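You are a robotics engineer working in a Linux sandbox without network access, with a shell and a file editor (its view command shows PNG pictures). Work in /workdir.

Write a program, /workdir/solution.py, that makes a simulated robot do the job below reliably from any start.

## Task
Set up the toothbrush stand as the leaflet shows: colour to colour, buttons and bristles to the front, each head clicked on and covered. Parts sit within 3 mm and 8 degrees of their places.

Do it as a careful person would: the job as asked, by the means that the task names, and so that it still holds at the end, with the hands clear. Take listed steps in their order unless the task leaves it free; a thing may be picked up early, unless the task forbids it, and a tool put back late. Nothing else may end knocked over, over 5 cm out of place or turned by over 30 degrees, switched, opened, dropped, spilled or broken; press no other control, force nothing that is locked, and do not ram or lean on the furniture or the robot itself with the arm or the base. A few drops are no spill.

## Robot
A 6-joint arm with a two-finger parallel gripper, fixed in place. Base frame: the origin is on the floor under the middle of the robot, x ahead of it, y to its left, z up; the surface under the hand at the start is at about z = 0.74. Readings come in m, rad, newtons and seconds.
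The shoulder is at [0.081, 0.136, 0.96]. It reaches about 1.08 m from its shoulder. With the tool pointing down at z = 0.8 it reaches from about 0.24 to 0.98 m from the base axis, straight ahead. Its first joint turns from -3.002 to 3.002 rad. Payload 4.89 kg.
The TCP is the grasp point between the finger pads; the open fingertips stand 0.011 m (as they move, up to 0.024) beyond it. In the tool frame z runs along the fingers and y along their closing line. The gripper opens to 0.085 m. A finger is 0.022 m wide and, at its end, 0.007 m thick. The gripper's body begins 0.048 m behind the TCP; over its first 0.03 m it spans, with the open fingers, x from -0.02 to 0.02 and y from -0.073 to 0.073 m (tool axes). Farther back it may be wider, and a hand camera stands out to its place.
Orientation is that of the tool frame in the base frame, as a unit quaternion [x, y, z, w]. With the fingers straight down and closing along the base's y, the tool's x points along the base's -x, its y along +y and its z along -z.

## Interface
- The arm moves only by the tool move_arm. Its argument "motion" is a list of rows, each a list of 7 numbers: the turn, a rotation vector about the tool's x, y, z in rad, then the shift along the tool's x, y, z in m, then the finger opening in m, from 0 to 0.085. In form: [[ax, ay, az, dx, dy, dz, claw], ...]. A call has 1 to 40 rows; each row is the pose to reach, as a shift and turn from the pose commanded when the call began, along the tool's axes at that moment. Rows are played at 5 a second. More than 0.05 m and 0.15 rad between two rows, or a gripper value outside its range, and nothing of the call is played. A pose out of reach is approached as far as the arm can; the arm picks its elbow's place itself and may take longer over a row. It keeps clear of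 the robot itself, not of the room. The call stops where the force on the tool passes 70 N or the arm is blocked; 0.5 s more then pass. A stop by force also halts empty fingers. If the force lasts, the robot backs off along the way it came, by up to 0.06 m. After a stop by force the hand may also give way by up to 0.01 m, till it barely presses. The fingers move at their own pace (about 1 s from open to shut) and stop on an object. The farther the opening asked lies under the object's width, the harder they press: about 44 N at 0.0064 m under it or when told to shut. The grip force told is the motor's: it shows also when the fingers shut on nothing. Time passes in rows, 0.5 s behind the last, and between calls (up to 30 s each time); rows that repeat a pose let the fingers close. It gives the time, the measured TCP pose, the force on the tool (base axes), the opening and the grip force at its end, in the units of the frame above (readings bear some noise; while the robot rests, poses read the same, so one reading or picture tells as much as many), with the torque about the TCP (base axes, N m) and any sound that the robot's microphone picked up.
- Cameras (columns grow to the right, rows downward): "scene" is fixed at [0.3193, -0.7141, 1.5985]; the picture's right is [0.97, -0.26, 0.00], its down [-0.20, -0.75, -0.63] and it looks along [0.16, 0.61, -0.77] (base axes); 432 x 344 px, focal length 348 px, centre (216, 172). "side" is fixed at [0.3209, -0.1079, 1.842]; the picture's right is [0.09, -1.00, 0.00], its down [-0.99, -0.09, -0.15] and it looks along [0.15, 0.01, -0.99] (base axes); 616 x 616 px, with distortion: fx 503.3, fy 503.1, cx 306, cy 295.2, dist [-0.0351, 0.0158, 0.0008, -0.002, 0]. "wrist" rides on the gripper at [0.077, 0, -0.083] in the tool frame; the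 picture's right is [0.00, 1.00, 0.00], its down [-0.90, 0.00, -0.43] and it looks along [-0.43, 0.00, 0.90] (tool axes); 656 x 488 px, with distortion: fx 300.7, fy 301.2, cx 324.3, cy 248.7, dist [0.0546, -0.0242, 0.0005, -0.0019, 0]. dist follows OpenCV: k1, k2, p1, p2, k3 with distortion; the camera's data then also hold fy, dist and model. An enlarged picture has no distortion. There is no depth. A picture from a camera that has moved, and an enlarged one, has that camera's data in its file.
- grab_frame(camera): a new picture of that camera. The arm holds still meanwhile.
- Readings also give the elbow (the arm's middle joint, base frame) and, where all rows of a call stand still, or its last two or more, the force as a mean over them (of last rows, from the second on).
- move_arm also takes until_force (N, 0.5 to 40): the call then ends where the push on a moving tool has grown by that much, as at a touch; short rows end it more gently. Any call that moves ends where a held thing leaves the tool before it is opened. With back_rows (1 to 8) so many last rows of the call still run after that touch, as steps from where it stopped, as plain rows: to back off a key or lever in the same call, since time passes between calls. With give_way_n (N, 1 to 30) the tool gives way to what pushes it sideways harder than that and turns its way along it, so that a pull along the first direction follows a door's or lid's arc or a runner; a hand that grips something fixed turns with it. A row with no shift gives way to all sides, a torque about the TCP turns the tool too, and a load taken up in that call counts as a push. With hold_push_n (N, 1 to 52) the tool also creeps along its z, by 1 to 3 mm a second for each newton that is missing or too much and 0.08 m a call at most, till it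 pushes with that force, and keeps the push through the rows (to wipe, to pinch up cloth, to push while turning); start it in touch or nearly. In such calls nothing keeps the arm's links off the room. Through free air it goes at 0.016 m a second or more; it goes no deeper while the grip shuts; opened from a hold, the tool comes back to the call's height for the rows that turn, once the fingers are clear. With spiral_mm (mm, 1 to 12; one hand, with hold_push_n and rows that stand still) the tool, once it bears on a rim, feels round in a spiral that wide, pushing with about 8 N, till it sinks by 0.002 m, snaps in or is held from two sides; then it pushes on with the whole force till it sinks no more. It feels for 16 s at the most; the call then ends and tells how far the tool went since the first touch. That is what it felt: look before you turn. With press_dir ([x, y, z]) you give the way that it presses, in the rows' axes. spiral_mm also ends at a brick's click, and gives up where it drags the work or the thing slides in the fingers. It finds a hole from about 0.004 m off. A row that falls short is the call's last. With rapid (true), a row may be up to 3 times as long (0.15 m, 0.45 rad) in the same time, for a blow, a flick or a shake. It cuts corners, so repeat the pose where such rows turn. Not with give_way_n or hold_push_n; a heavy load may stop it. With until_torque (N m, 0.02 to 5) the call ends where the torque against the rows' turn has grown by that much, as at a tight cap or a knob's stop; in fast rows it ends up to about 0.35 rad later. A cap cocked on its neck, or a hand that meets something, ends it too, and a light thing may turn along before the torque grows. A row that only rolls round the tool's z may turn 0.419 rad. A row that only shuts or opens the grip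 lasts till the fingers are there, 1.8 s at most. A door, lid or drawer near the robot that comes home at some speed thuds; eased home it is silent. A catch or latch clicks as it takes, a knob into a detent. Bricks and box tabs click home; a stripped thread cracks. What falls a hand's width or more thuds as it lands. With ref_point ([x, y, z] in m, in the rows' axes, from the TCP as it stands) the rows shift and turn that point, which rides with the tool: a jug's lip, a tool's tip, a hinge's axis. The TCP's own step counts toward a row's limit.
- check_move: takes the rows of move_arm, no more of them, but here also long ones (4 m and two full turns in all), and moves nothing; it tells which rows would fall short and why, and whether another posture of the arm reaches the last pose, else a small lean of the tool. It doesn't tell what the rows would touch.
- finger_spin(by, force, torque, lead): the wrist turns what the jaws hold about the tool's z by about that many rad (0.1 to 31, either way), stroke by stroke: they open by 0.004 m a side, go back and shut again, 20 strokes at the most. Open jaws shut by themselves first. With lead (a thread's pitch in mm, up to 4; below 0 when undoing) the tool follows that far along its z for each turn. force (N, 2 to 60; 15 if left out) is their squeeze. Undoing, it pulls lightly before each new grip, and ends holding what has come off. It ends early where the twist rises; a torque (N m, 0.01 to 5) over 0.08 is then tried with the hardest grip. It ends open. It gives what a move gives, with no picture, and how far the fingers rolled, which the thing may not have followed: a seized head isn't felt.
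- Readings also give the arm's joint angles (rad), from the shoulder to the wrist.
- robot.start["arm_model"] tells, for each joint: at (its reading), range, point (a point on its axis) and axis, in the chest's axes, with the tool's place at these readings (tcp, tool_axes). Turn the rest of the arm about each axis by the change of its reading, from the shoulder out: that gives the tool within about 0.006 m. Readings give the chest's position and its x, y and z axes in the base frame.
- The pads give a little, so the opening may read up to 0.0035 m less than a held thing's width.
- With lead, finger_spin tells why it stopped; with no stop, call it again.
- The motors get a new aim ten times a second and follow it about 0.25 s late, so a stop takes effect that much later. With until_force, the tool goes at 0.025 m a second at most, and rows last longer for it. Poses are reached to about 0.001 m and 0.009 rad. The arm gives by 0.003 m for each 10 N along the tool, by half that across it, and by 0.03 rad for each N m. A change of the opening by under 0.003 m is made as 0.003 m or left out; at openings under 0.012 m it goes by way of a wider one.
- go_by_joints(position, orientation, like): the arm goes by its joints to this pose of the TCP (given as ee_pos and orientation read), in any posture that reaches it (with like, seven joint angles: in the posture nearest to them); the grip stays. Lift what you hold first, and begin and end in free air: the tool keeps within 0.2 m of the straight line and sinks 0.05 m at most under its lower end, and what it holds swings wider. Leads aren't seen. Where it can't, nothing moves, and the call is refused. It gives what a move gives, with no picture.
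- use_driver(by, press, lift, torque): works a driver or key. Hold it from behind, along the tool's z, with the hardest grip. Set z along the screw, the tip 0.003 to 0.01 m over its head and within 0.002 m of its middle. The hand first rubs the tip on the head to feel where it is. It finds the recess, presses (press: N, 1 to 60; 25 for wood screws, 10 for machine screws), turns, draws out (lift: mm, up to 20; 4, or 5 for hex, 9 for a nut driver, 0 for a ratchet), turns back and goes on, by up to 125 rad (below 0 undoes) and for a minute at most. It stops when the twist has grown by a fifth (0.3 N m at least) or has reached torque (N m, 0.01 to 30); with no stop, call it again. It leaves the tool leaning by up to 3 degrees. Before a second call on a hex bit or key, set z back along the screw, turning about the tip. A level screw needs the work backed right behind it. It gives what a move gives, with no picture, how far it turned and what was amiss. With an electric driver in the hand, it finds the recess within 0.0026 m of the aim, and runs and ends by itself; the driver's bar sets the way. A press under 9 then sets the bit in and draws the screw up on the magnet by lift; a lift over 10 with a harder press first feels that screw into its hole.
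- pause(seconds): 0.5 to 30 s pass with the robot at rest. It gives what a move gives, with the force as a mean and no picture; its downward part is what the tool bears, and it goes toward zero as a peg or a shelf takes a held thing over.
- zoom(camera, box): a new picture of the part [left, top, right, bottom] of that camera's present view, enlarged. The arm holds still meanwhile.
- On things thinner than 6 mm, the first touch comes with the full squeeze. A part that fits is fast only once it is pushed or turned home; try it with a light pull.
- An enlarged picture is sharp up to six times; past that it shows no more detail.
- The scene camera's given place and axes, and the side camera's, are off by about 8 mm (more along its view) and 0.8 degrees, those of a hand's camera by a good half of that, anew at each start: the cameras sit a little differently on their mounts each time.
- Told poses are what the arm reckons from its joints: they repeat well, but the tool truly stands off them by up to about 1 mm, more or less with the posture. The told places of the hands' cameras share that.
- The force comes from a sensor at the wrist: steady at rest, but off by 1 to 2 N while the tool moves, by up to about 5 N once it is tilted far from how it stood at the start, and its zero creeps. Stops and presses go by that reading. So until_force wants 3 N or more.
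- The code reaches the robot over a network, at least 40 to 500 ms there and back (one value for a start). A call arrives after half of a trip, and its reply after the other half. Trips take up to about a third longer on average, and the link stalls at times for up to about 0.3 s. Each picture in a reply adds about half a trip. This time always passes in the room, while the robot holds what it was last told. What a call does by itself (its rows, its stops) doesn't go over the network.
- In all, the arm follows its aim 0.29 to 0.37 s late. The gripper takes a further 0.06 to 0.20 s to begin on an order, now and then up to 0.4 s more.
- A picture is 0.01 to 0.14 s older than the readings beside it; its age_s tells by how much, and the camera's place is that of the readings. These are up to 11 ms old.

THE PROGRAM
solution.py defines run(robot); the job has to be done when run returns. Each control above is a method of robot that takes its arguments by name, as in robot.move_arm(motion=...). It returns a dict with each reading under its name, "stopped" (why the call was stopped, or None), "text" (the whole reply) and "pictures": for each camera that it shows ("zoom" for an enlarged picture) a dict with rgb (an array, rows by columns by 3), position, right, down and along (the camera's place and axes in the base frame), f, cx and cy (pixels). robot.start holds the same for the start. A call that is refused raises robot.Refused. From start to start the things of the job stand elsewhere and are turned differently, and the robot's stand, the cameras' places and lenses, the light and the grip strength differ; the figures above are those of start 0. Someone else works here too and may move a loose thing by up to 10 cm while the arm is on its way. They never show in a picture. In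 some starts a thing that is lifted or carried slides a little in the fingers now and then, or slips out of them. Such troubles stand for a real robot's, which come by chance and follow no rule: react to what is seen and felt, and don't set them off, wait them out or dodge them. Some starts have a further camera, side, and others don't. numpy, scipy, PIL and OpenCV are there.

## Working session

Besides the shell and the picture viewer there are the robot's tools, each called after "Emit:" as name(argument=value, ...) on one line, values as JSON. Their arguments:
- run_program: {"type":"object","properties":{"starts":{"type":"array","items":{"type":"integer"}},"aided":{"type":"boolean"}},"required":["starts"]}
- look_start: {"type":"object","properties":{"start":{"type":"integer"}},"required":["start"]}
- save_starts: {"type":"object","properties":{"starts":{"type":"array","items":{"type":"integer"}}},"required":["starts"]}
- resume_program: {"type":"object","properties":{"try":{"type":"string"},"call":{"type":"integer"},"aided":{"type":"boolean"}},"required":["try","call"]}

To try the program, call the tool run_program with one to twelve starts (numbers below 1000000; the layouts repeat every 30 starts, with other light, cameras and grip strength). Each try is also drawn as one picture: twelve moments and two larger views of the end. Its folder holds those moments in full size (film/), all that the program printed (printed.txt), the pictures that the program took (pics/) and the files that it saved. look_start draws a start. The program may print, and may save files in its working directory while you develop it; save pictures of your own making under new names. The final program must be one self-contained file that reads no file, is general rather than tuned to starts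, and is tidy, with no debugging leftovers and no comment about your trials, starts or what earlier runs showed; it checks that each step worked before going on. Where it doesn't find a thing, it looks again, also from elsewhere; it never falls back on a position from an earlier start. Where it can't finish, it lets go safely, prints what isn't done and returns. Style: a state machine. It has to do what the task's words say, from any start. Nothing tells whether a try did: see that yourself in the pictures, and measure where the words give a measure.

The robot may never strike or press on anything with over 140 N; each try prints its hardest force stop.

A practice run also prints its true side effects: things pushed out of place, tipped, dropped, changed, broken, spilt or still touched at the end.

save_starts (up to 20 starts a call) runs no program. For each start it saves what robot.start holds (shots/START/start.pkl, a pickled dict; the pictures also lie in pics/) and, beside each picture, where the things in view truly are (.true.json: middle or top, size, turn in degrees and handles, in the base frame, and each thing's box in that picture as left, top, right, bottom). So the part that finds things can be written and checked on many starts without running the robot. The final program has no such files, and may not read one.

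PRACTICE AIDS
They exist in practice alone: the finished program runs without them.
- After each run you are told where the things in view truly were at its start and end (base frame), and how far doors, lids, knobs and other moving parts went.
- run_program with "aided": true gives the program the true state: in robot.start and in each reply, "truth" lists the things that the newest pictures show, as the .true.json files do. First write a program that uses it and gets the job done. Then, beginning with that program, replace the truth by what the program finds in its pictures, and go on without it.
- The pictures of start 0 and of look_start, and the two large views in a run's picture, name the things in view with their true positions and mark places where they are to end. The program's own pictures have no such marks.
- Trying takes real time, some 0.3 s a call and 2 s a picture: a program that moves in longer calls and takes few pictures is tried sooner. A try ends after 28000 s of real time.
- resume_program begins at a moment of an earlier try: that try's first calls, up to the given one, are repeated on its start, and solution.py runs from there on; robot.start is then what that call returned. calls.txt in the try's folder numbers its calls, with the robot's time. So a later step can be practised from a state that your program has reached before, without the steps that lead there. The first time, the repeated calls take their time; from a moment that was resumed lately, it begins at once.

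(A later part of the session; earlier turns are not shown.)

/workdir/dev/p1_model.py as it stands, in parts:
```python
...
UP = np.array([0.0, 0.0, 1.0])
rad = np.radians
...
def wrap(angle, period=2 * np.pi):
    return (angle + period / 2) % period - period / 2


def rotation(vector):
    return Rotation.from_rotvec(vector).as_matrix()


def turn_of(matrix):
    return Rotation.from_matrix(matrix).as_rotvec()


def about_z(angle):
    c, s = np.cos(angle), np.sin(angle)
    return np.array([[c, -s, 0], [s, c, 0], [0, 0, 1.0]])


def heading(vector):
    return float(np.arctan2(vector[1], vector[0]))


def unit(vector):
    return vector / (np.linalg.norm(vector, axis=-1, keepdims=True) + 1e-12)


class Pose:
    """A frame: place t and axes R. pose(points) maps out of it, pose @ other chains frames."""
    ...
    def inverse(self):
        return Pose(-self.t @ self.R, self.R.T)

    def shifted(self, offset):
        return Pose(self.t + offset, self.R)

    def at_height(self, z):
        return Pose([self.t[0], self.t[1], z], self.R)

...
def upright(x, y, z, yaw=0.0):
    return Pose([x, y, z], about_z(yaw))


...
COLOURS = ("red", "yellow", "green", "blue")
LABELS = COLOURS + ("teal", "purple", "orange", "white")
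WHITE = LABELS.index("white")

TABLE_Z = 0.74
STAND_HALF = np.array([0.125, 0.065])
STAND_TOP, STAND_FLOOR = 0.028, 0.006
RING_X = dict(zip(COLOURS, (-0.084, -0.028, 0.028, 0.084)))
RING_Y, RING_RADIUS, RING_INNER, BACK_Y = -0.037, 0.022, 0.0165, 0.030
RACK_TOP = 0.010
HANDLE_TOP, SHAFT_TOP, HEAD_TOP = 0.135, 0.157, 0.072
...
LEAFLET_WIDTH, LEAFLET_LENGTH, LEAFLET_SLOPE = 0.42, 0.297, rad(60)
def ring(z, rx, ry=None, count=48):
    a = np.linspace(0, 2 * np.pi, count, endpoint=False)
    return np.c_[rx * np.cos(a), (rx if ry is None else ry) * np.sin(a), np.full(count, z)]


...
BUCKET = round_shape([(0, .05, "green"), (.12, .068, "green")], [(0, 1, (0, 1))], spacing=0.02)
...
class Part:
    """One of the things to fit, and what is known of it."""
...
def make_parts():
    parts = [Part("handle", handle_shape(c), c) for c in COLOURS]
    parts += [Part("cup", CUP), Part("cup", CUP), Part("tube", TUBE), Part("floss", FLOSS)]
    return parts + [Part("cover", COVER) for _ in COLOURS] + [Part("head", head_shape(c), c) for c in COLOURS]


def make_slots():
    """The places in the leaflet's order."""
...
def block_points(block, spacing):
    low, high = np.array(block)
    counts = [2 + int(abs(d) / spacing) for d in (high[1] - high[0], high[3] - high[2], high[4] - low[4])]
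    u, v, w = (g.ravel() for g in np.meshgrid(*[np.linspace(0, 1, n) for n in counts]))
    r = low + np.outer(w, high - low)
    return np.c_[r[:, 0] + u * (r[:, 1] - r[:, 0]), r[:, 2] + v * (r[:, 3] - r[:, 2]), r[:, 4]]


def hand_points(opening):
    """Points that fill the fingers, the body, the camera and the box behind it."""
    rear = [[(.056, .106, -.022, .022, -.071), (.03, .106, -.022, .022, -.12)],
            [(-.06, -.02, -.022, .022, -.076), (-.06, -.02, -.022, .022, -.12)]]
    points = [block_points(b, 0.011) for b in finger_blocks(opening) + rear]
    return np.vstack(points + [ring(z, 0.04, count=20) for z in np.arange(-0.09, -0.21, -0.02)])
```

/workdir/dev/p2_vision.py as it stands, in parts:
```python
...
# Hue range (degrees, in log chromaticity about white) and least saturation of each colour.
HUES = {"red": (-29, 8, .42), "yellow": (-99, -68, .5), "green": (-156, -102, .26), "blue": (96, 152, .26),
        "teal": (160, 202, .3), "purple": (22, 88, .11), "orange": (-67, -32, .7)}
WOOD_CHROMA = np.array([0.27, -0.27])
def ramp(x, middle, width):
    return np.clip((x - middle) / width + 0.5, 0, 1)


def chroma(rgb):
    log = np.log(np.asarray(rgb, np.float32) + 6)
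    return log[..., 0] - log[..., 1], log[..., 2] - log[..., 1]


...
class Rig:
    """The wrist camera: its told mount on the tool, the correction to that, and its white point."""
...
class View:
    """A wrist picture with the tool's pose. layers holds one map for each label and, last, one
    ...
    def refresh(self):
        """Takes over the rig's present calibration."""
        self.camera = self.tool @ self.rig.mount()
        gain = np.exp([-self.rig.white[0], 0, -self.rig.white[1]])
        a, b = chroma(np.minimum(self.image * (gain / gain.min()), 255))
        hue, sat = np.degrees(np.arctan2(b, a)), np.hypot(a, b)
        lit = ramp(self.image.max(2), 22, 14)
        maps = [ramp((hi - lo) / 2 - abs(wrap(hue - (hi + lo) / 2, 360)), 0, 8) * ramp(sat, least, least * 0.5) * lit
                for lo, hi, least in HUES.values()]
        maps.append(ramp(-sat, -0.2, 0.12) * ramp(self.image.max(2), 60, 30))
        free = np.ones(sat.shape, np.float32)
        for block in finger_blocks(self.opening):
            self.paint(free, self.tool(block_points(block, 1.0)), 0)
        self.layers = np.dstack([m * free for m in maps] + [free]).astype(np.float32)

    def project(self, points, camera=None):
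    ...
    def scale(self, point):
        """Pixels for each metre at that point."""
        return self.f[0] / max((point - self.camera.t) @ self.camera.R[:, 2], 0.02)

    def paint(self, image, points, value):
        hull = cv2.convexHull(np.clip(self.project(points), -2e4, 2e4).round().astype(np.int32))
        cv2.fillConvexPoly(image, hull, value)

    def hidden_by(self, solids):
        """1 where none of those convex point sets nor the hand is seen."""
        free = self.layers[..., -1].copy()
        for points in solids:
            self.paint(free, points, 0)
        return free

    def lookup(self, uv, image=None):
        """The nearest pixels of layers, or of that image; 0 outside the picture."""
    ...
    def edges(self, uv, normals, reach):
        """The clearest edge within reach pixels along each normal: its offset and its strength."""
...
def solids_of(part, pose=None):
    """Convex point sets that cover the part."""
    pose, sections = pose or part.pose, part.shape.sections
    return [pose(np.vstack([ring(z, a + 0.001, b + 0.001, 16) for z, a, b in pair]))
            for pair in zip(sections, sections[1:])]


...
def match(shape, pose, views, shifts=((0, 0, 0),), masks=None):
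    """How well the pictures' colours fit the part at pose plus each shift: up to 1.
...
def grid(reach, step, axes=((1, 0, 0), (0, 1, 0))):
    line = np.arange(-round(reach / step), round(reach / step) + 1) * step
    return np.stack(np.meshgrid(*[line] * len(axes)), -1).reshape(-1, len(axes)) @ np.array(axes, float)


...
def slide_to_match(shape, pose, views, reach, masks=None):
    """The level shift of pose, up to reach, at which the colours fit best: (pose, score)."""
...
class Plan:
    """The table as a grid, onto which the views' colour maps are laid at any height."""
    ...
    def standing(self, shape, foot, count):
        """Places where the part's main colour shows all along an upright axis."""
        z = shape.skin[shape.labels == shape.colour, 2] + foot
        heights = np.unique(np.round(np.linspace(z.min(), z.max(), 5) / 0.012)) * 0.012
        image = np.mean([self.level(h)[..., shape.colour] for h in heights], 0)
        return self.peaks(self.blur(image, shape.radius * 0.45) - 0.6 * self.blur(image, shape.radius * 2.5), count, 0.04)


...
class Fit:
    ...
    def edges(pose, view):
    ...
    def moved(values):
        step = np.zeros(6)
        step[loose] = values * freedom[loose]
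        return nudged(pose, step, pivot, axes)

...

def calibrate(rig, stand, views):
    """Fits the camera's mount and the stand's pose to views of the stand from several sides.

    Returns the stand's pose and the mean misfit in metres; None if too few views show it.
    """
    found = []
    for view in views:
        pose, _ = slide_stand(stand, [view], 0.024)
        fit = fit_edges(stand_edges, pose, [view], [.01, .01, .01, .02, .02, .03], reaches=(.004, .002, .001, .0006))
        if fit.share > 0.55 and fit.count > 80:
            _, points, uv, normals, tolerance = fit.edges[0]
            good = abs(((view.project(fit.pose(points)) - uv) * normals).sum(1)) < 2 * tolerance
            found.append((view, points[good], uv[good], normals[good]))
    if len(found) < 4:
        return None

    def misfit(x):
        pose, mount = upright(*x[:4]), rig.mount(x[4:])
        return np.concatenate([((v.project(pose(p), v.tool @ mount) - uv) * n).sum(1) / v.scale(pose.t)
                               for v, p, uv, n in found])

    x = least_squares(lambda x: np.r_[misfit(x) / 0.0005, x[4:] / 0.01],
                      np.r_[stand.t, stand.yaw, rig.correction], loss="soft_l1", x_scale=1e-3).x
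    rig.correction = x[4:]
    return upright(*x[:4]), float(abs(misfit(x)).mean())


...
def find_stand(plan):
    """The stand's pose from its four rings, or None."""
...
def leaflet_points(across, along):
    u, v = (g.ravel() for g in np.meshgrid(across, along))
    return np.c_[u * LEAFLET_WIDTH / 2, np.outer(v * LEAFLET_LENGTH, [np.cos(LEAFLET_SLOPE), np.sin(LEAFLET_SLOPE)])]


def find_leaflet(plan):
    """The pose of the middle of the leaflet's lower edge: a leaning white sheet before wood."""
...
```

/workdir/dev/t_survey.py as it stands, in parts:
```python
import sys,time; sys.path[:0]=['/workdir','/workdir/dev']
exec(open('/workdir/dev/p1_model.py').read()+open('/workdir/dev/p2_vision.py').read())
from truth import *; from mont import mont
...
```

View /tmp/m.png

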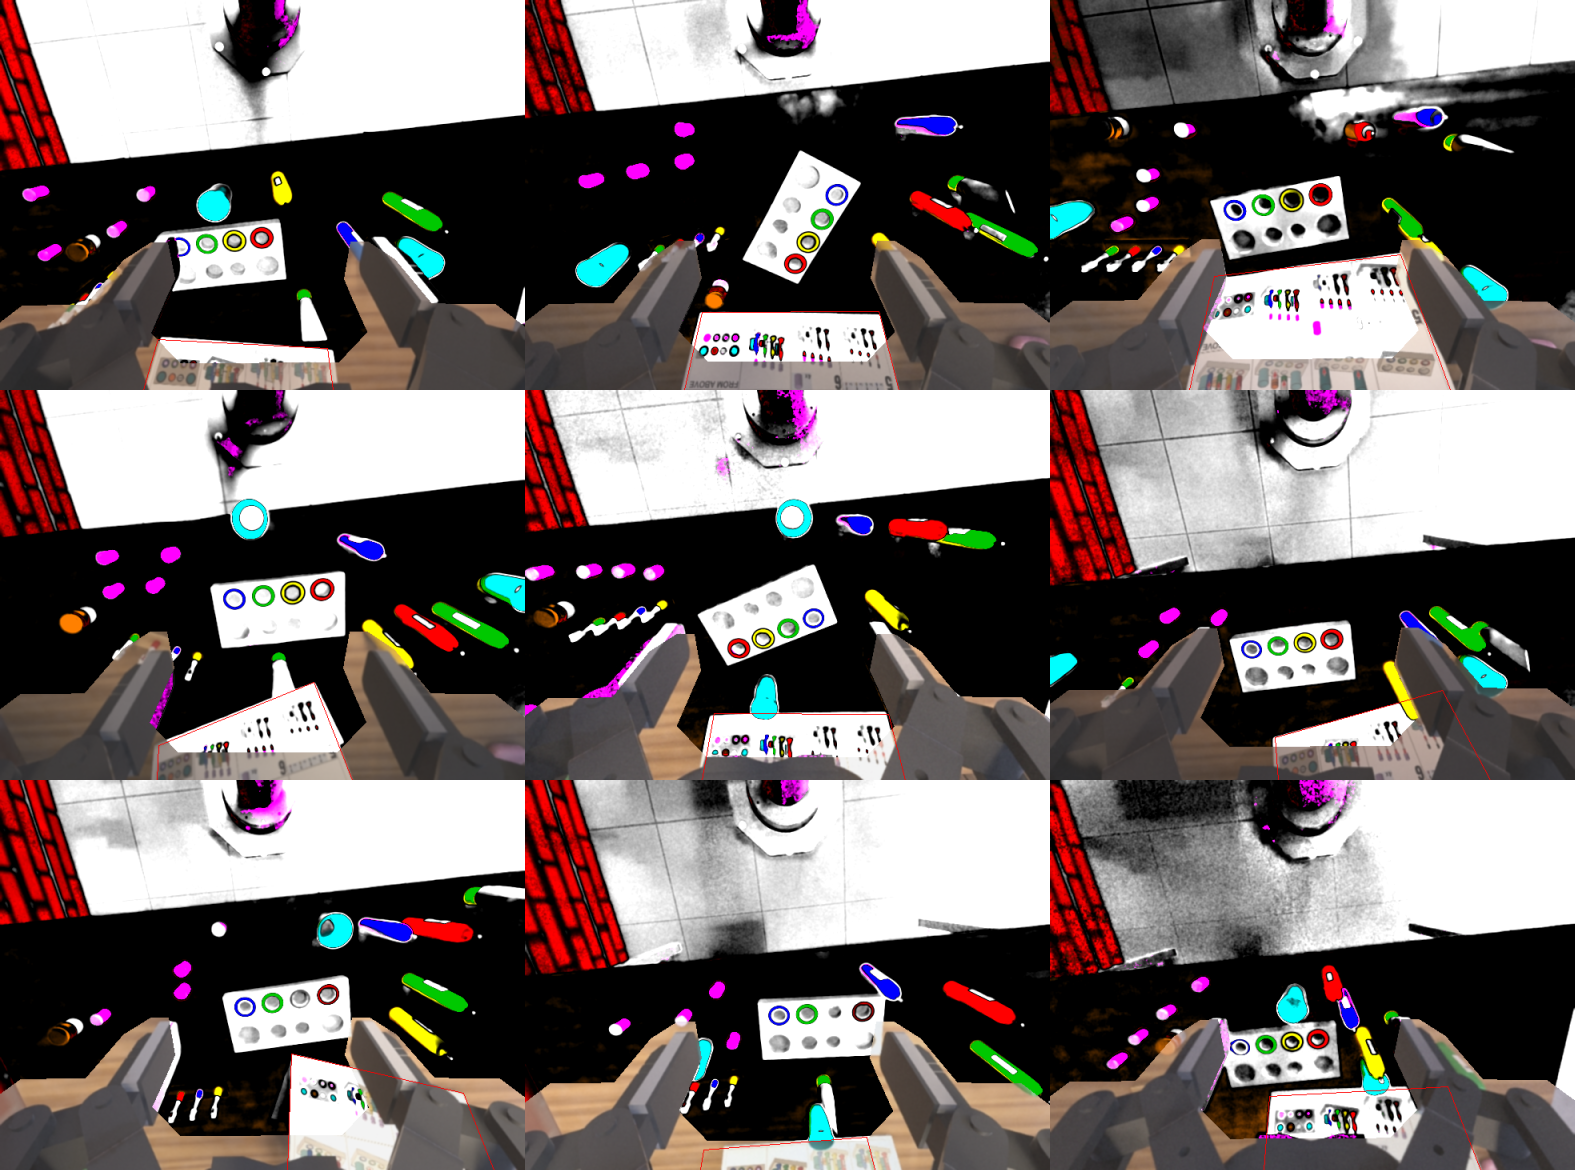

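```bash
cd /workdir; python3 - <<'E'
s=open('dev/p1_model.py').read()
s=s.replace('("teal", "purple", "orange", "white")\nWHITE = LABELS.index("white")','("teal", "purple", "orange", "white", "wood")\nWHITE, WOOD = LABELS.index("white"), LABELS.index("wood")')
open('dev/p1_model.py','w').write(s)
s=open('dev/p2_vision.py').read()
s=s.replace('''"red": (-29, 8, .42), "yellow": (-99, -68, .5), "green": (-156, -102, .26), "blue": (96, 152, .26),
        "teal": (160, 202, .3), "purple": (22, 88, .11), "orange": (-67, -32, .7)}''','''"red": (-29, 8, .34), "yellow": (-101, -71, .34), "green": (-156, -104, .22), "blue": (92, 152, .2),
        "teal": (160, 202, .3), "purple": (22, 84, .1)}''')
s=s.replace('''        maps = [ramp((hi - lo) / 2 - abs(wrap(hue - (hi + lo) / 2, 360)), 0, 8) * ramp(sat, least, least * 0.5) * lit
                for lo, hi, least in HUES.values()]
        maps.append(ramp(-sat, -0.2, 0.12) * ramp(self.image.max(2), 60, 30))
''','''
        def within(low, high):
            return ramp((high - low) / 2 - abs(wrap(hue - (high + low) / 2, 360)), 0, 8) * lit

        maps = [within(low, high) * ramp(sat, least, least * 0.5) for low, high, least in HUES.values()]
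        brown = within(-72, -30)
        samples = sat[(brown > 0.5) & (sat > 0.16)]
        wood = np.clip(np.percentile(samples, 40), 0.25, 0.55) if samples.size > 5000 else 0.38
        orange, pale = ramp(sat, 1.6 * wood, 0.5 * wood), ramp(-sat, -0.6 * wood, 0.35 * wood)
        maps += [brown * orange, pale * ramp(self.image.max(2), 55, 30), brown * (1 - orange) * (1 - pale)]
''')
s=s.replace('''def calibrate(rig''','''def edge_support(model, pose, views, masks=None):
    """The share of the model's edge points that have an edge in the pictures close by."""
    strength = []
    for index, view in enumerate(views):
        points, normals = model(pose, view)
        uv = view.project(pose(points))
        clear = view.lookup(uv, None if masks is None else masks[index]) > 0
        clear = clear if clear.ndim == 1 else clear[:, -1]
        if clear.any():
            offset, slope = view.edges(uv[clear], normals[clear], max(1.0, 0.001 * view.scale(pose.t)))
            strength.append(np.minimum(slope / 10, 1))
    return float(np.concatenate(strength).mean()) if strength else 0.0


def calibrate(rig''')
s+='''
def white_point(stand, views):
    """The chromaticity of the stand's top where it isn't overexposed, or None."""
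    points = stand(np.array([[x, y, STAND_TOP] for x in np.linspace(-0.115, 0.115, 30) for y in (-0.008, -0.004, 0)]))
    colours = np.vstack([v.colours(v.project(points))[v.lookup(v.project(points))[:, -1] > 0] for v in views])
    colours = colours[(colours.max(1) < 245) & (colours.max(1) > 90)]
    return np.median(chroma(colours), 1) if len(colours) > 60 else None


def wood_white_point(views):
    """A first white point, from the colour of the table."""
    points = grid(0.15, 0.01) * [1, 2.5, 1] + [0.65, -0.1, TABLE_Z]
    colours = np.vstack([v.colours(v.project(points))[v.lookup(v.project(points))[:, -1] > 0] for v in views])
    return np.median(chroma(colours), 1) - WOOD_CHROMA


def on_wood(pose, radius, views, masks):
    """The share of wood round a place on the table: low where the table has ended."""
    points = pose(ring(0, radius + 0.012, count=24))
    wood, seen = 0, 1
    for view, free in zip(views, masks):
        uv = view.project(points)
        values, weight = view.lookup(uv), view.lookup(uv, free)
        wood += (values[:, WOOD] * weight).sum()
        seen += (weight * (1 - np.clip(values[:, :WHITE].sum(1), 0, 1))).sum()
    return wood / seen

'''
open('dev/p2_vision.py','w').write(s)
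E
cat > dev/p3_arm.py <<'E'

# ------------------------------------------------------------------ the arm

class Trouble(Exception):
    """A step didn't work as planned."""


def tool_axes(azimuth, tilt=0.0):
    """Fingers down and leaning by tilt towards azimuth, which is where the camera looks."""
    return about_z(azimuth) @ rotation([0, -tilt, 0]) @ np.diag([-1.0, 1.0, -1.0])


def azimuth_of(tool):
    return heading(tool.R[:, 1]) - np.pi / 2


class Linkage:
    """The arm's links in its elbow-up posture."""
    LEAST_SPAN, ROLL_LIMIT = 0.21, 2.92

    def __init__(self, start):
        model = start["arm_model"]
        point, axis, tcp = (np.array(model[k], float) for k in ("point", "axis", "tcp"))
        side = axis[1]
        self.base = np.array(start["chest position"]) + [point[0][0], point[0][1], point[1][2]]
        self.upper, self.fore = (np.linalg.norm(np.cross(point[b] - point[a], side)) for a, b in ((1, 3), (3, 4)))
        self.offset = (point[5] - point[0]) @ side
        self.wrist = abs((point[6] - point[5]) @ axis[5])
        self.hand = abs((tcp - point[5]) @ axis[6])

    def solve(self, tool):
        """The first joint's angle, the last one's, the span of the two long links, and the wrist's points."""
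        x, _, z = tool.R.T
        centre = tool.t - self.hand * z
        away = centre - self.base
        pan = heading(away) - np.arcsin(min(self.offset / np.hypot(*away[:2]), 1))
        side = about_z(pan)[:, 1]
        ahead = unit(np.cross(z, side))
        corner = centre - self.wrist * ahead
        end = corner - self.offset * side
        roll = np.arctan2(z @ np.cross(x, ahead), -x @ ahead)
        return pan, roll, np.linalg.norm(end - self.base), (centre, corner, end, side)

    def reaches(self, tool):
        _, roll, span, _ = self.solve(tool)
        return abs(roll) < self.ROLL_LIMIT and self.LEAST_SPAN < span < self.upper + self.fore - 0.008

    def ceiling(self, tool):
        """The greatest height at which the tool can stand over this place."""
        end = self.solve(tool)[3][2] - self.base
        room = (self.upper + self.fore - 0.009) ** 2 - end[0] ** 2 - end[1] ** 2
        return tool.t[2] - end[2] + np.sqrt(room) if room > 0 else -np.inf

    def undersides(self, tool):
        """Points on the lower halves of the wrist's housings and the forearm."""
        _, _, span, (centre, corner, end, side) = self.solve(tool)
        along = unit(end - self.base)
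        k = (self.upper ** 2 - self.fore ** 2 + span ** 2) / (2 * span)
        elbow = self.base + k * along + np.sqrt(max(self.upper ** 2 - k * k, 0)) * np.cross(along, side)
        back = unit(corner - centre)
        spine = np.vstack([np.linspace(centre - 0.015 * back, corner + 0.02 * back, 6),
                           np.linspace(corner + 0.015 * side, end - 0.02 * side, 7), np.linspace(end, elbow, 12)])
        shell = np.vstack([ring(-0.046, 0, count=1), ring(-0.033, 0.033, count=6), ring(0, 0.046, count=6)])
        return (spine[:, None] + shell).reshape(-1, 3)

    def between(self, a, b, count):
        """Poses from a to b, rolling the way round that the last joint allows."""
        ends = []
        for tool in (a, b):
            pan, roll = self.solve(tool)[:2]
            ends.append(pan - roll + wrap(azimuth_of(tool) - pan + roll))
        first = about_z(-ends[0]) @ a.R
        rest = turn_of(first.T @ about_z(-ends[1]) @ b.R)
        count = max(count, int(abs(ends[1] - ends[0]) / 0.25) + 2)
        return [Pose(a.t + s * (b.t - a.t), about_z(ends[0] + s * (ends[1] - ends[0])) @ first @ rotation(s * rest))
                for s in np.linspace(0, 1, count)]


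class Obstacles:
    """Upright blocks with rounded corners: rows of x, y, yaw, half length, half width, radius, top, play.

    play is the room left round a block on the way past, as a loose thing may have been moved.
    """

    def __init__(self, rows):
        self.rows = np.array(rows, float).reshape(-1, 8)

    def gaps(self, points, reach):
        """Level distances from the points to the blocks near them, and those blocks."""
        rows, middle = self.rows, points[:, :2].mean(0)
        spread = np.linalg.norm(points[:, :2] - middle, axis=1).max()
        rows = rows[np.linalg.norm(rows[:, :2] - middle, axis=1) < spread + reach + rows[:, 3:6].sum(1)]
        dx, dy = points[:, :1] - rows[:, 0], points[:, 1:2] - rows[:, 1]
        c, s = np.cos(rows[:, 2]), np.sin(rows[:, 2])
        u, v = abs(c * dx + s * dy) - rows[:, 3], abs(c * dy - s * dx) - rows[:, 4]
        return np.hypot(np.maximum(u, 0), np.maximum(v, 0)) + np.minimum(np.maximum(u, v), 0) - rows[:, 5], rows

    def clearance(self, points, most=0.03):
        """The least distance from the points to any block; below 0 inside one."""
        gap, rows = self.gaps(points, most)
        over = points[:, 2:] - rows[:, 6]
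        distance = np.hypot(np.maximum(gap, 0), np.maximum(over, 0)) + np.minimum(np.maximum(gap, over), 0)
        return float(distance.min(initial=most))

    def rise(self, points, room, wary=False):
        """How far the points have to rise to clear all blocks by room (below 0: may sink)."""
        gap, rows = self.gaps(points, room + 0.12 * wary)
        near = gap < room + rows[:, 7] * wary
        return float((rows[:, 6] + room - points[:, 2:])[near].max(initial=-1))


def blocks_of(part, play=0.1):
    """Obstacle rows for a part."""
    pose, sections = part.pose, part.shape.sections
    if part.lying:
        x, y, _ = pose(part.shape.middle)
        r = part.shape.radius
        length = (SHAFT_TOP + 0.022 if part.kind == "handle" else part.shape.height) / 2
        return [(x, y, heading(pose.R[:, 2]), length, r, 0, pose(part.shape.middle)[2] + r, play)]
    steps = {"handle": [(.014, .014, .118), (.0125, .0125, HANDLE_TOP), (.005, .005, SHAFT_TOP)],
             "tube": [(.019, .016, .04), (.021, .012, .07), (.0225, .008, .095), (.023, .005, .12)],
             "head": [(.008, .008, HEAD_TOP)]}.get(part.kind, [(part.shape.radius,) * 2 + (sections[-1, 0],)])
    if part.period and not part.yaw_known:
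        steps = [(a, a, z) for a, _, z in steps]
    return [(*pose([0, 0, z])[:2], pose.yaw, a - b, 0, b, pose([0, 0, z])[2], play) for a, b, z in steps]


class Arm:
    """Moves the tool through base-frame poses and takes pictures."""
    OPEN = 0.085

    def __init__(self, robot):
        self.robot, self.reply = robot, robot.start
        self.links, self.rig = Linkage(robot.start), Rig(robot.start)
        self.asked = self.OPEN

    @property
    def pose(self):
        return Pose(self.reply["ee_pos"], Rotation.from_quat(self.reply["orientation"]).as_matrix())

    @property
    def opening(self):
        return self.reply["grip_width"]

    @property
    def clicked(self):
        return "click" in self.reply["text"]

    def play(self, poses, origin=None, **options):
        """One call through those poses. Returns why it was stopped, or None."""
        back = (origin or self.pose).inverse()
        rows = [[*map(float, turn_of((back @ p).R)), *map(float, (back @ p).t), float(self.asked)] for p in poses]
        self.reply = self.robot.move_arm(motion=rows, **options)
        return self.reply["stopped"]

    def follow(self, poses, step=0.04, **options):
        """Goes through the poses in rows of that length at most. Returns why it was stopped, or None."""
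        path = [self.pose] + list(poses)
        costs = [max(np.linalg.norm(b.t - a.t) / step, np.linalg.norm(turn_of(a.R.T @ b.R)) / 0.11, 1e-6)
                 for a, b in zip(path, path[1:])]
        marks, rows = np.r_[0, np.cumsum(costs)], []
        for at in np.linspace(0, marks[-1], int(np.ceil(marks[-1])) + 1)[1:]:
            k = min(np.searchsorted(marks, at) - 1, len(costs) - 1)
            a, b, s = path[k], path[k + 1], (at - marks[k]) / costs[k]
            rows.append(Pose(a.t + s * (b.t - a.t), a.R @ rotation(s * turn_of(a.R.T @ b.R))))
        while rows:
            origin, count = self.pose, 1
            while count < min(len(rows), 38) and np.linalg.norm(turn_of(origin.R.T @ rows[count].R)) < 2.2:
                count += 1
            stopped = self.play(rows[:count] + [rows[count - 1]] * (count == len(rows)), **options)
            if stopped:
                return stopped
            if np.linalg.norm(self.pose.t - rows[count - 1].t) > 0.007 and not options:
                return "out of reach"
            rows = rows[count:]
        return None

    def move(self, *poses, step=0.04):
        stopped = self.follow(poses, step)
        if stopped:
            raise Trouble(f"the arm was stopped: {stopped}")

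    def rise(self, height, step=0.02):
        """Straight up by that much, or as far as the arm reaches."""
        here = self.pose
        self.move(here.at_height(max(min(here.t[2] + height, self.links.ceiling(here)), here.t[2])), step=step)

    def settle(self, goal, tolerance=0.0003):
        for _ in range(4):
            if np.linalg.norm(goal.t - self.pose.t) < tolerance and np.linalg.norm(turn_of(goal.R.T @ self.pose.R)) < 0.005:
                return
            self.move(goal, step=0.01)

    def set_opening(self, opening):
        self.asked = float(np.clip(opening, 0, self.OPEN))
        self.play([self.pose] * 2)

    def picture(self, points=None, margin=1.25):
        """A wrist view: the whole of it, or enlarged round those points."""
        if points is None:
            picture = self.robot.grab_frame(camera="wrist")["pictures"]["wrist"]
        else:
            rig = self.rig
            q = (self.pose @ rig.mount()).inverse()(points)
            xy = q[:, :2] / np.maximum(q[:, 2:], 0.02)
            uv = np.clip(rig.f * xy + rig.centre, 0, rig.size)
            half = np.clip((np.ptp(uv, axis=0) * margin / rig.size).max(), 1 / 5.5, 1 / 1.1) * rig.size / 2
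            middle = np.clip((uv.min(0) + uv.max(0)) / 2, half, rig.size - half)
            box = [int(round(x)) for x in (*(middle - half), *(middle + half))]
            picture = self.robot.zoom(camera="wrist", box=box)["pictures"]["zoom"]
        return View(picture, self.reply["ee_pos"], self.opening, self.rig)

E
cat > dev/p4_world.py <<'E'

# ------------------------------------------------------------------ what stands where

LEAST_MATCH = {"handle": 0.42, "cup": 0.3, "tube": 0.3, "floss": 0.2, "cover": 0.3, "head": 0.3}


class World:
    """The stand, the leaflet, the parts and their places, as last seen."""

    def __init__(self):
        self.parts, self.slots = make_parts(), make_slots()
        self.stand = self.leaflet = None
        self.others, self.mistaken = [], []

    @property
    def table(self):
        return TABLE_Z if self.stand is None else self.stand.t[2]

    def place_of(self, slot):
        """Where the slot's part belongs: on the part under it as that was measured, else on the stand."""
        if slot.base and slot.base.part:
            under = slot.base.part.pose
            top = under([0, 0, slot.offset[2] - slot.base.offset[2]])
            return Pose(top, self.stand.R)
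        return self.stand @ Pose(slot.offset)

    def move_stand(self, pose):
        for part in self.parts:
            if part.slot:
                part.pose = pose @ self.stand.inverse() @ part.pose
        self.stand = pose

    def known(self, without=()):
        return [p for p in self.parts if p.pose is not None and p not in without]

    def obstacles(self, without=()):
        rows = [(0.6, 0, 0, 2, 2, 0, self.table, 0)]
        for part in self.known(without) + self.others:
            rows += blocks_of(part, 0.02 if part.slot else 0.1)
        if self.stand is not None:
            rows.append((*self.stand.t[:2], self.stand.yaw, *STAND_HALF, 0, self.table + STAND_TOP, 0))
        if self.leaflet is not None:
            for k in range(12):
                low, high = (leaflet_points([0], [v])[0] for v in (k / 12, (k + 1) / 12))
                middle = self.leaflet([0, low[1] + 0.1, 0])
                rows.append((*middle[:2], self.leaflet.yaw, LEAFLET_WIDTH / 2, 0.1, 0.006, self.table + high[2], 0))
        return Obstacles(rows)

    def mask(self, view, target, without=()):
        """Where the view isn't hidden by the hand or by parts that stand before that point."""
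        def distance(point):
            return np.linalg.norm((point - view.camera.t)[:2])
        before = [p for p in self.known(without) if target is None or distance(p.pose.t) < distance(target) - 0.01]
        return view.hidden_by([s for p in before for s in solids_of(p)])

    def is_free(self, part, pose, settled):
        """Whether the part can stand there: on no other thing, and not where a look has ruled it out."""
        middle = pose(part.shape.middle)
        room = part.shape.sections[0, 1] * 0.5
        if (abs(self.stand.inverse()(middle)[:2]) < STAND_HALF + room).all():
            return False
        if self.leaflet is not None:
            x, y, _ = self.leaflet.inverse()(middle)
            if abs(x) < LEAFLET_WIDTH / 2 and y > 0:
                return False
        taken = [(p.pose(p.shape.middle), p.shape.sections[0, 1] + room) for p in settled]
        taken += [(at, 0.012) for name, at in self.mistaken if name == part.name]
        return all(np.linalg.norm((middle - at)[:2]) > gap for at, gap in taken)

    def read(self, views):
        """Finds all loose parts anew, the large ones first, so that they explain their colours away."""
        plan = Plan(views, self.table)
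        self.leaflet = find_leaflet(plan) or self.leaflet
        self.others = self.find_buckets(plan)
        settled = [p for p in self.parts if p.slot] + self.others
        drawn = [self.stand(ring(STAND_TOP, RING_RADIUS + 0.002, count=12) + [x, RING_Y, 0]) for x in RING_X.values()]
        if self.leaflet is not None:
            drawn.append(self.leaflet(leaflet_points([-0.97, 0.97], [0.05, 1])))
        masks = [v.hidden_by(drawn + [s for p in settled for s in solids_of(p)]) for v in views]
        loose = [p for p in self.parts if p.slot is None]
        for name in dict.fromkeys(p.name for p in loose):
            alike = [p for p in loose if p.name == name]
            guesses = self.guesses(alike[0], plan, masks, settled)
            for part in alike:
                guesses = [(score, pose) for score, pose in guesses if self.is_free(part, pose, settled)]
                part.pose, part.yaw_known = guesses[0][1] if guesses else None, False
                if part.pose is not None:
                    settled.append(part)
                    for view, mask in zip(views, masks):
                        for solid in solids_of(part):
                            view.paint(mask, solid, 0)

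    def find_buckets(self, plan):
        masks = [v.layers[..., -1] for v in plan.views]
        fits = [slide_to_match(BUCKET, upright(*xy, self.table), plan.views, 0.03) for xy in plan.standing(BUCKET, 0, 2)]
        return [Part("bucket", BUCKET, pose=pose) for pose, score in fits
                if score > 0.35 and on_wood(pose, BUCKET.radius, plan.views, masks) > 0.2]

    def guesses(self, part, plan, masks, settled):
        """Likely poses of such a part, the best first."""
        shape, found = part.shape, []
        foot = RACK_TOP if part.kind == "head" else 0
        for xy in plan.standing(shape, foot, 24):
            pose = upright(*xy, self.table + foot)
            if not self.is_free(part, pose, settled) or on_wood(pose, shape.radius, plan.views, masks) < 0.3:
                continue
            if match(shape, pose, plan.views, grid(0.008, 0.008), masks).max() < 0.08:
                continue
            if part.kind == "tube":
                pose = max((upright(*pose.t, yaw) for yaw in rad(np.arange(0, 180, 20))),
                           key=lambda p: match(shape, p, plan.views, grid(0.008, 0.004), masks).max())
            pose, score = slide_to_match(shape, pose, plan.views, 0.012, masks)
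            if score > LEAST_MATCH[part.kind]:
                found.append((score, pose))
        return sorted(found, key=lambda f: -f[0])

E
cat > dev/p5_job.py <<'E'

class Job:
    def __init__(self, robot):
        self.arm, self.world = Arm(robot), World()
        self.part = self.held = None

    def body(self, tool, opening=None):
        points = hand_points(self.arm.asked if opening is None else opening)
        if self.held is not None:
            points = np.vstack([points] + solids_of(self.part, self.held))
        return tool(points)

    def floor(self, tool, room=0.025, wary=True):
        obstacles = self.world.obstacles([self.part] if self.held is not None else [])
        return tool.t[2] + obstacles.rise(self.body(tool), room, wary)

    def travel(self, goal, least=0.0):
        """Up over everything on the way, across, and down to goal."""
        arm = self.arm
        here = arm.pose
        path = arm.links.between(here, goal, int(np.linalg.norm(goal.t - here.t) / 0.04) + 2)
        height = max([self.floor(p) for p in path] + [here.t[2], goal.t[2], least])
        path = [p.at_height(min(height, arm.links.ceiling(p))) for p in path]
        arm.move(*path, goal)

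    def sweep(self, stops):
        views = []
        for distance, bearing, turn, tilt in stops:
            place = about_z(rad(bearing)) @ [distance, 0, self.world.table + 0.34]
            self.travel(Pose(place, tool_axes(rad(bearing + turn), rad(tilt))))
            views.append(self.arm.picture())
        return views

    def viewpoint(self, target, azimuth, tilt, distance):
        axes, mount = tool_axes(azimuth, tilt), self.arm.rig.mount()
        sight = axes @ mount.R[:, 2]
        tool = Pose(target - distance * sight - axes @ mount.t, axes)
        for _ in range(3):
            tool = tool.shifted(sight / sight[2] * max(self.floor(tool) - tool.t[2], 0))
        return tool if self.arm.links.reaches(tool) else None

    def survey(self):
        arm, world = self.arm, self.world
        arm.move(arm.pose.at_height(TABLE_Z + 0.34))
        views = self.sweep(SURVEY)
        arm.rig.white = wood_white_point(views)
        for v in views:
            v.refresh()
        world.stand = find_stand(Plan(views, world.table))
        world.read(views)
        corners = world.stand(block_points([(-.125, .125, -.065, .065, STAND_TOP)] * 2, 1.0))
        outward = heading(world.stand.t)
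        close = []
        for turn, tilt in ((0, 20), (0, -22), (70, 0), (140, -10), (-70, 0), (-140, -10), (-30, 10), (30, -10)):
            tool = self.viewpoint(world.stand.t + STAND_TOP * UP, outward + rad(turn), rad(tilt), 0.31)
            if tool is not None:
                self.travel(tool)
                close.append(arm.picture(corners, 1.15))
                if abs(turn) > 60:
                    views.append(arm.picture())
        world.stand, misfit = calibrate(arm.rig, world.stand, close)
        white = white_point(world.stand, close)
        print(len(close), misfit, arm.rig.correction, arm.rig.white, white, world.stand.t, np.degrees(world.stand.yaw))
        arm.rig.white = white
        for v in views:
            v.refresh()
        world.read(views)
        self.views = views


SURVEY = ((0.46, -10, 0, 0), (0.46, -48, 0, 0), (0.70, -42, 0, -5), (0.72, -24, 0, -5), (0.72, -4, 0, -5), (0.70, 20, 0, -5), (0.46, 32, 0, 0))


def run(robot):
    Job(robot).survey()
E
cat > dev/harness.py <<'E'


# ---- debug harness
import pickle as _pk, time as _time, traceback as _tb
_LOG=[]; _T0=_time.time(); _JOB=[None]
_vinit=View.__init__
def _vi(self,picture,position,opening,rig):
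    _vinit(self,picture,position,opening,rig)
    P=dict(picture); P['rgb']=cv2.imencode('.png',P['rgb'])[1]; j=_JOB[0]
    import sys as _s
    f=_s._getframe(2); tag=[]
    while f and len(tag)<3 and f.f_code.co_name not in('run','_run'): tag.append(f.f_code.co_name); f=f.f_back
    ps=lambda p:None if p is None else (p.t.copy(),p.R.copy())
    P.update(ee=list(position),w=opening,tag='<'.join(tag),corr=rig.correction.copy(),white=np.array(rig.white),call=j.arm.robot._n,
      part=j.part and j.world.parts.index(j.part),held=ps(j.held),stand=ps(j.world.stand),leaflet=ps(j.world.leaflet),poses=[ps(p.pose) for p in j.world.parts],slots=[p.slot and j.world.slots.index(p.slot) for p in j.world.parts])
    self.index=len(_LOG); _LOG.append(P)
View.__init__=_vi
_jinit=Job.__init__
def _ji(self,robot):
    _JOB[0]=self; _jinit(self,robot)
Job.__init__=_ji
_run=run
def run(robot):
    np.set_printoptions(suppress=True,precision=4,linewidth=200)
    try: _run(robot)
    except Exception: print(_tb.format_exc())
    st={k:v for k,v in robot.start.items()}
    _pk.dump((st,_LOG),open('log.pkl','wb'))
    print('pictures',len(_LOG),'real %.0f s'%(_time.time()-_T0))
E
cat > dev/build.py <<'E'
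import sys,glob
s=''.join(open(f).read() for f in sorted(glob.glob('/workdir/dev/p[0-9]_*.py')))
if len(sys.argv)>1:
    s+=open('/workdir/dev/harness.py').read()
    for f in sys.argv[2:]: s+='\n'+open(f).read()
else:
    import re
    s=''.join(l for l in s.splitlines(True) if not l.lstrip().startswith('dbg('))
open('/workdir/solution.py','w').write(s); compile(s,'solution.py','exec')
E
python3 dev/build.py debug
```

```text
(no output)
```

Emit:
run_program(starts=[3,13,14,17])

```text
start 3: the program ran to its end; ended at 75 s after 36 calls; force stops 0; side effects: none; picture: runs/007_start3/film.png
truly, at the start (base frame, m): toothbrush stand middle [0.587, -0.121, 0.754], turned -85.0 degrees; red toothbrush handle middle [0.433, 0.028, 0.818], turned -80.0 degrees; head cover middle [0.403, -0.269, 0.756], turned 174.0 degrees; yellow toothbrush handle middle [0.635, 0.128, 0.818], turned -88.0 degrees; head cover middle [0.53, -0.374, 0.756], turned -74.0 degrees; green toothbrush handle middle [0.586, 0.095, 0.818], turned -29.0 degrees; head cover middle [0.566, -0.435, 0.756], turned -102.0 degrees; blue toothbrush handle middle [0.424, 0.116, 0.818], turned -78.0 degrees; head cover middle [0.475, -0.356, 0.756], turned -142.0 degrees; rinse cup middle [0.762, 0.262, 0.779], turned -115.0 degrees; toothpaste tube middle [0.476, 0.212, 0.8], turned -108.0 degrees; floss pot middle [0.387, -0.39, 0.764], turned 133.0 degrees; rinse cup middle [0.533, -0.514, 0.779], turned 51.0 degrees; red brush head middle [0.626, -0.43, 0.786], turned -96.0 degrees; yellow brush head middle [0.636, -0.343, 0.786], turned -96.0 degrees; green brush head middle [0.622, -0.474, 0.786], turned -96.0 degrees
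truly, at the end (base frame, m): toothbrush stand middle [0.587, -0.121, 0.754], turned -85.0 degrees; red toothbrush handle middle [0.433, 0.028, 0.818], turned -80.0 degrees; head cover middle [0.403, -0.269, 0.756], turned 174.0 degrees; yellow toothbrush handle middle [0.635, 0.128, 0.818], turned -88.0 degrees; head cover middle [0.53, -0.374, 0.756], turned -74.0 degrees; green toothbrush handle middle [0.586, 0.095, 0.818], turned -29.0 degrees; head cover middle [0.566, -0.435, 0.756], turned -102.0 degrees; blue toothbrush handle middle [0.424, 0.116, 0.818], turned -78.0 degrees; head cover middle [0.475, -0.356, 0.756], turned -142.0 degrees; rinse cup middle [0.762, 0.262, 0.779], turned -115.0 degrees; toothpaste tube middle [0.476, 0.212, 0.8], turned -108.0 degrees; floss pot middle [0.387, -0.39, 0.764], turned 133.0 degrees; rinse cup middle [0.533, -0.514, 0.779], turned 51.0 degrees; red brush head middle [0.626, -0.43, 0.786], turned -96.0 degrees; yellow brush head middle [0.636, -0.343, 0.786], turned -96.0 degrees; green brush head middle [0.622, -0.474, 0.786], turned -96.0 degrees
8 0.0001351974946252653 [-0.0034 -0.0005  0.0052  0.005   0.0018 -0.    ] [ 0.0082 -0.024 ] [ 0.12   -0.0979] [ 0.5868 -0.1208  0.7402] -84.64320985961616
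pictures 19 real 74 s

start 13: the program ran to its end; ended at 69 s after 36 calls; force stops 0; side effects: none; picture: runs/007_start13/film.png
truly, at the start (base frame, m): toothbrush stand middle [0.67, 0.003, 0.754], turned -93.0 degrees; red toothbrush handle middle [0.613, 0.271, 0.818], turned -94.0 degrees; head cover middle [0.566, -0.197, 0.756], turned 21.0 degrees; yellow toothbrush handle middle [0.814, 0.203, 0.818], turned -144.0 degrees; head cover middle [0.682, -0.183, 0.756], turned -76.0 degrees; green toothbrush handle middle [0.756, 0.34, 0.818], turned -56.0 degrees; head cover middle [0.617, -0.275, 0.756], turned -121.0 degrees; blue toothbrush handle middle [0.559, 0.101, 0.818], turned -79.0 degrees; head cover middle [0.624, -0.406, 0.756], turned -97.0 degrees; rinse cup middle [0.902, -0.017, 0.779], turned -60.0 degrees; toothpaste tube middle [0.819, 0.003, 0.8], turned 21.0 degrees; floss pot middle [0.826, -0.438, 0.764], turned -100.0 degrees; rinse cup middle [0.698, -0.255, 0.779], turned 135.0 degrees; red brush head middle [0.791, -0.287, 0.786], turned -86.0 degrees; yellow brush head middle [0.784, -0.199, 0.786], turned -86.0 degrees; green brush head middle [0.794, -0.331, 0.786], turned -86.0 degrees
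truly, at the end (base frame, m): toothbrush stand middle [0.67, 0.003, 0.754], turned -93.0 degrees; red toothbrush handle middle [0.613, 0.271, 0.818], turned -94.0 degrees; head cover middle [0.566, -0.197, 0.756], turned 21.0 degrees; yellow toothbrush handle middle [0.814, 0.203, 0.818], turned -144.0 degrees; head cover middle [0.682, -0.183, 0.756], turned -76.0 degrees; green toothbrush handle middle [0.756, 0.34, 0.818], turned -56.0 degrees; head cover middle [0.617, -0.275, 0.756], turned -121.0 degrees; blue toothbrush handle middle [0.559, 0.101, 0.818], turned -79.0 degrees; head cover middle [0.624, -0.406, 0.756], turned -97.0 degrees; rinse cup middle [0.902, -0.017, 0.779], turned -60.0 degrees; toothpaste tube middle [0.819, 0.003, 0.8], turned 21.0 degrees; floss pot middle [0.826, -0.438, 0.764], turned -100.0 degrees; rinse cup middle [0.698, -0.255, 0.779], turned 135.0 degrees; red brush head middle [0.791, -0.287, 0.786], turned -86.0 degrees; yellow brush head middle [0.784, -0.199, 0.786], turned -86.0 degrees; green brush head middle [0.794, -0.331, 0.786], turned -86.0 degrees
8 0.0001380935813343389 [-0.0012 -0.0015  0.0062 -0.004  -0.002   0.0047] [-0.0174 -0.0334] [ 0.0765 -0.0835] [0.6696 0.0025 0.7402] -93.13821484634275
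pictures 19 real 69 s

start 14: the program ran to its end; ended at 68 s after 36 calls; force stops 0; side effects: none; picture: runs/007_start14/film.png
truly, at the start (base frame, m): toothbrush stand middle [0.727, -0.137, 0.754], turned -90.0 degrees; red toothbrush handle middle [0.551, -0.017, 0.818], turned -76.0 degrees; head cover middle [0.545, -0.278, 0.756], turned -106.0 degrees; yellow toothbrush handle middle [0.701, 0.045, 0.818], turned -102.0 degrees; head cover middle [0.597, -0.361, 0.756], turned 134.0 degrees; green toothbrush handle middle [0.755, 0.22, 0.818], turned -103.0 degrees; head cover middle [0.646, -0.433, 0.756], turned -63.0 degrees; blue toothbrush handle middle [0.603, 0.006, 0.818], turned -86.0 degrees; head cover middle [0.698, -0.496, 0.756], turned 153.0 degrees; rinse cup middle [0.775, 0.054, 0.779], turned -177.0 degrees; toothpaste tube middle [0.669, 0.111, 0.8], turned 126.0 degrees; floss pot middle [0.661, -0.363, 0.764], turned 6.0 degrees; rinse cup middle [0.592, -0.094, 0.779], turned 31.0 degrees; red brush head middle [0.792, -0.434, 0.786], turned -85.0 degrees; yellow brush head middle [0.785, -0.346, 0.786], turned -85.0 degrees; green brush head middle [0.796, -0.478, 0.786], turned -85.0 degrees
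truly, at the end (base frame, m): toothbrush stand middle [0.727, -0.137, 0.754], turned -90.0 degrees; red toothbrush handle middle [0.551, -0.017, 0.818], turned -76.0 degrees; head cover middle [0.545, -0.278, 0.756], turned -106.0 degrees; yellow toothbrush handle middle [0.701, 0.045, 0.818], turned -102.0 degrees; head cover middle [0.597, -0.361, 0.756], turned 134.0 degrees; green toothbrush handle middle [0.755, 0.22, 0.818], turned -103.0 degrees; head cover middle [0.646, -0.433, 0.756], turned -63.0 degrees; blue toothbrush handle middle [0.603, 0.006, 0.818], turned -86.0 degrees; head cover middle [0.698, -0.496, 0.756], turned 153.0 degrees; rinse cup middle [0.775, 0.054, 0.779], turned -177.0 degrees; toothpaste tube middle [0.669, 0.111, 0.8], turned 126.0 degrees; floss pot middle [0.661, -0.363, 0.764], turned 6.0 degrees; rinse cup middle [0.592, -0.094, 0.779], turned 31.0 degrees; red brush head middle [0.792, -0.434, 0.786], turned -85.0 degrees; yellow brush head middle [0.785, -0.346, 0.786], turned -85.0 degrees; green brush head middle [0.796, -0.478, 0.786], turned -85.0 degrees
8 0.0001800208471231257 [ 0.0008  0.0002 -0.01   -0.0051 -0.0037  0.0064] [-0.0014  0.0383] [ 0.1043 -0.0418] [ 0.7275 -0.1378  0.7396] -89.85051491155536
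pictures 19 real 68 s

start 17: the program ran to its end; ended at 68 s after 36 calls; force stops 0; side effects: none; picture: runs/007_start17/film.png
truly, at the start (base frame, m): toothbrush stand middle [0.554, 0.045, 0.754], turned 12.0 degrees; red toothbrush handle middle [0.431, 0.342, 0.818], turned -92.0 degrees; head cover middle [0.379, -0.105, 0.756], turned -26.0 degrees; yellow toothbrush handle middle [0.473, 0.198, 0.818], turned -128.0 degrees; head cover middle [0.348, -0.194, 0.756], turned -70.0 degrees; green toothbrush handle middle [0.379, 0.397, 0.818], turned -85.0 degrees; head cover middle [0.422, -0.193, 0.756], turned 179.0 degrees; blue toothbrush handle middle [0.498, 0.26, 0.818], turned -67.0 degrees; head cover middle [0.487, -0.261, 0.756], turned -59.0 degrees; rinse cup middle [0.564, 0.257, 0.779], turned -78.0 degrees; toothpaste tube middle [0.535, 0.376, 0.8], turned 150.0 degrees; floss pot middle [0.461, -0.412, 0.764], turned 132.0 degrees; rinse cup middle [0.671, -0.108, 0.779], turned -97.0 degrees; red brush head middle [0.586, -0.275, 0.786], turned -97.0 degrees; yellow brush head middle [0.597, -0.187, 0.786], turned -97.0 degrees; green brush head middle [0.58, -0.318, 0.786], turned -97.0 degrees
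truly, at the end (base frame, m): toothbrush stand middle [0.554, 0.045, 0.754], turned 12.0 degrees; red toothbrush handle middle [0.431, 0.342, 0.818], turned -92.0 degrees; head cover middle [0.379, -0.105, 0.756], turned -26.0 degrees; yellow toothbrush handle middle [0.473, 0.198, 0.818], turned -128.0 degrees; head cover middle [0.348, -0.194, 0.756], turned -70.0 degrees; green toothbrush handle middle [0.379, 0.397, 0.818], turned -85.0 degrees; head cover middle [0.422, -0.193, 0.756], turned 179.0 degrees; blue toothbrush handle middle [0.498, 0.26, 0.818], turned -67.0 degrees; head cover middle [0.487, -0.261, 0.756], turned -59.0 degrees; rinse cup middle [0.564, 0.257, 0.779], turned -78.0 degrees; toothpaste tube middle [0.535, 0.376, 0.8], turned 150.0 degrees; floss pot middle [0.461, -0.412, 0.764], turned 132.0 degrees; rinse cup middle [0.671, -0.108, 0.779], turned -97.0 degrees; red brush head middle [0.586, -0.275, 0.786], turned -97.0 degrees; yellow brush head middle [0.597, -0.187, 0.786], turned -97.0 degrees; green brush head middle [0.58, -0.318, 0.786], turned -97.0 degrees
8 0.0001475250194543025 [-0.0016  0.0012  0.0052 -0.0017 -0.0007 -0.0032] [ 0.0758 -0.0881] [ 0.154  -0.1132] [0.5545 0.0441 0.7401] 11.629019243303839
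pictures 19 real 67 s
```

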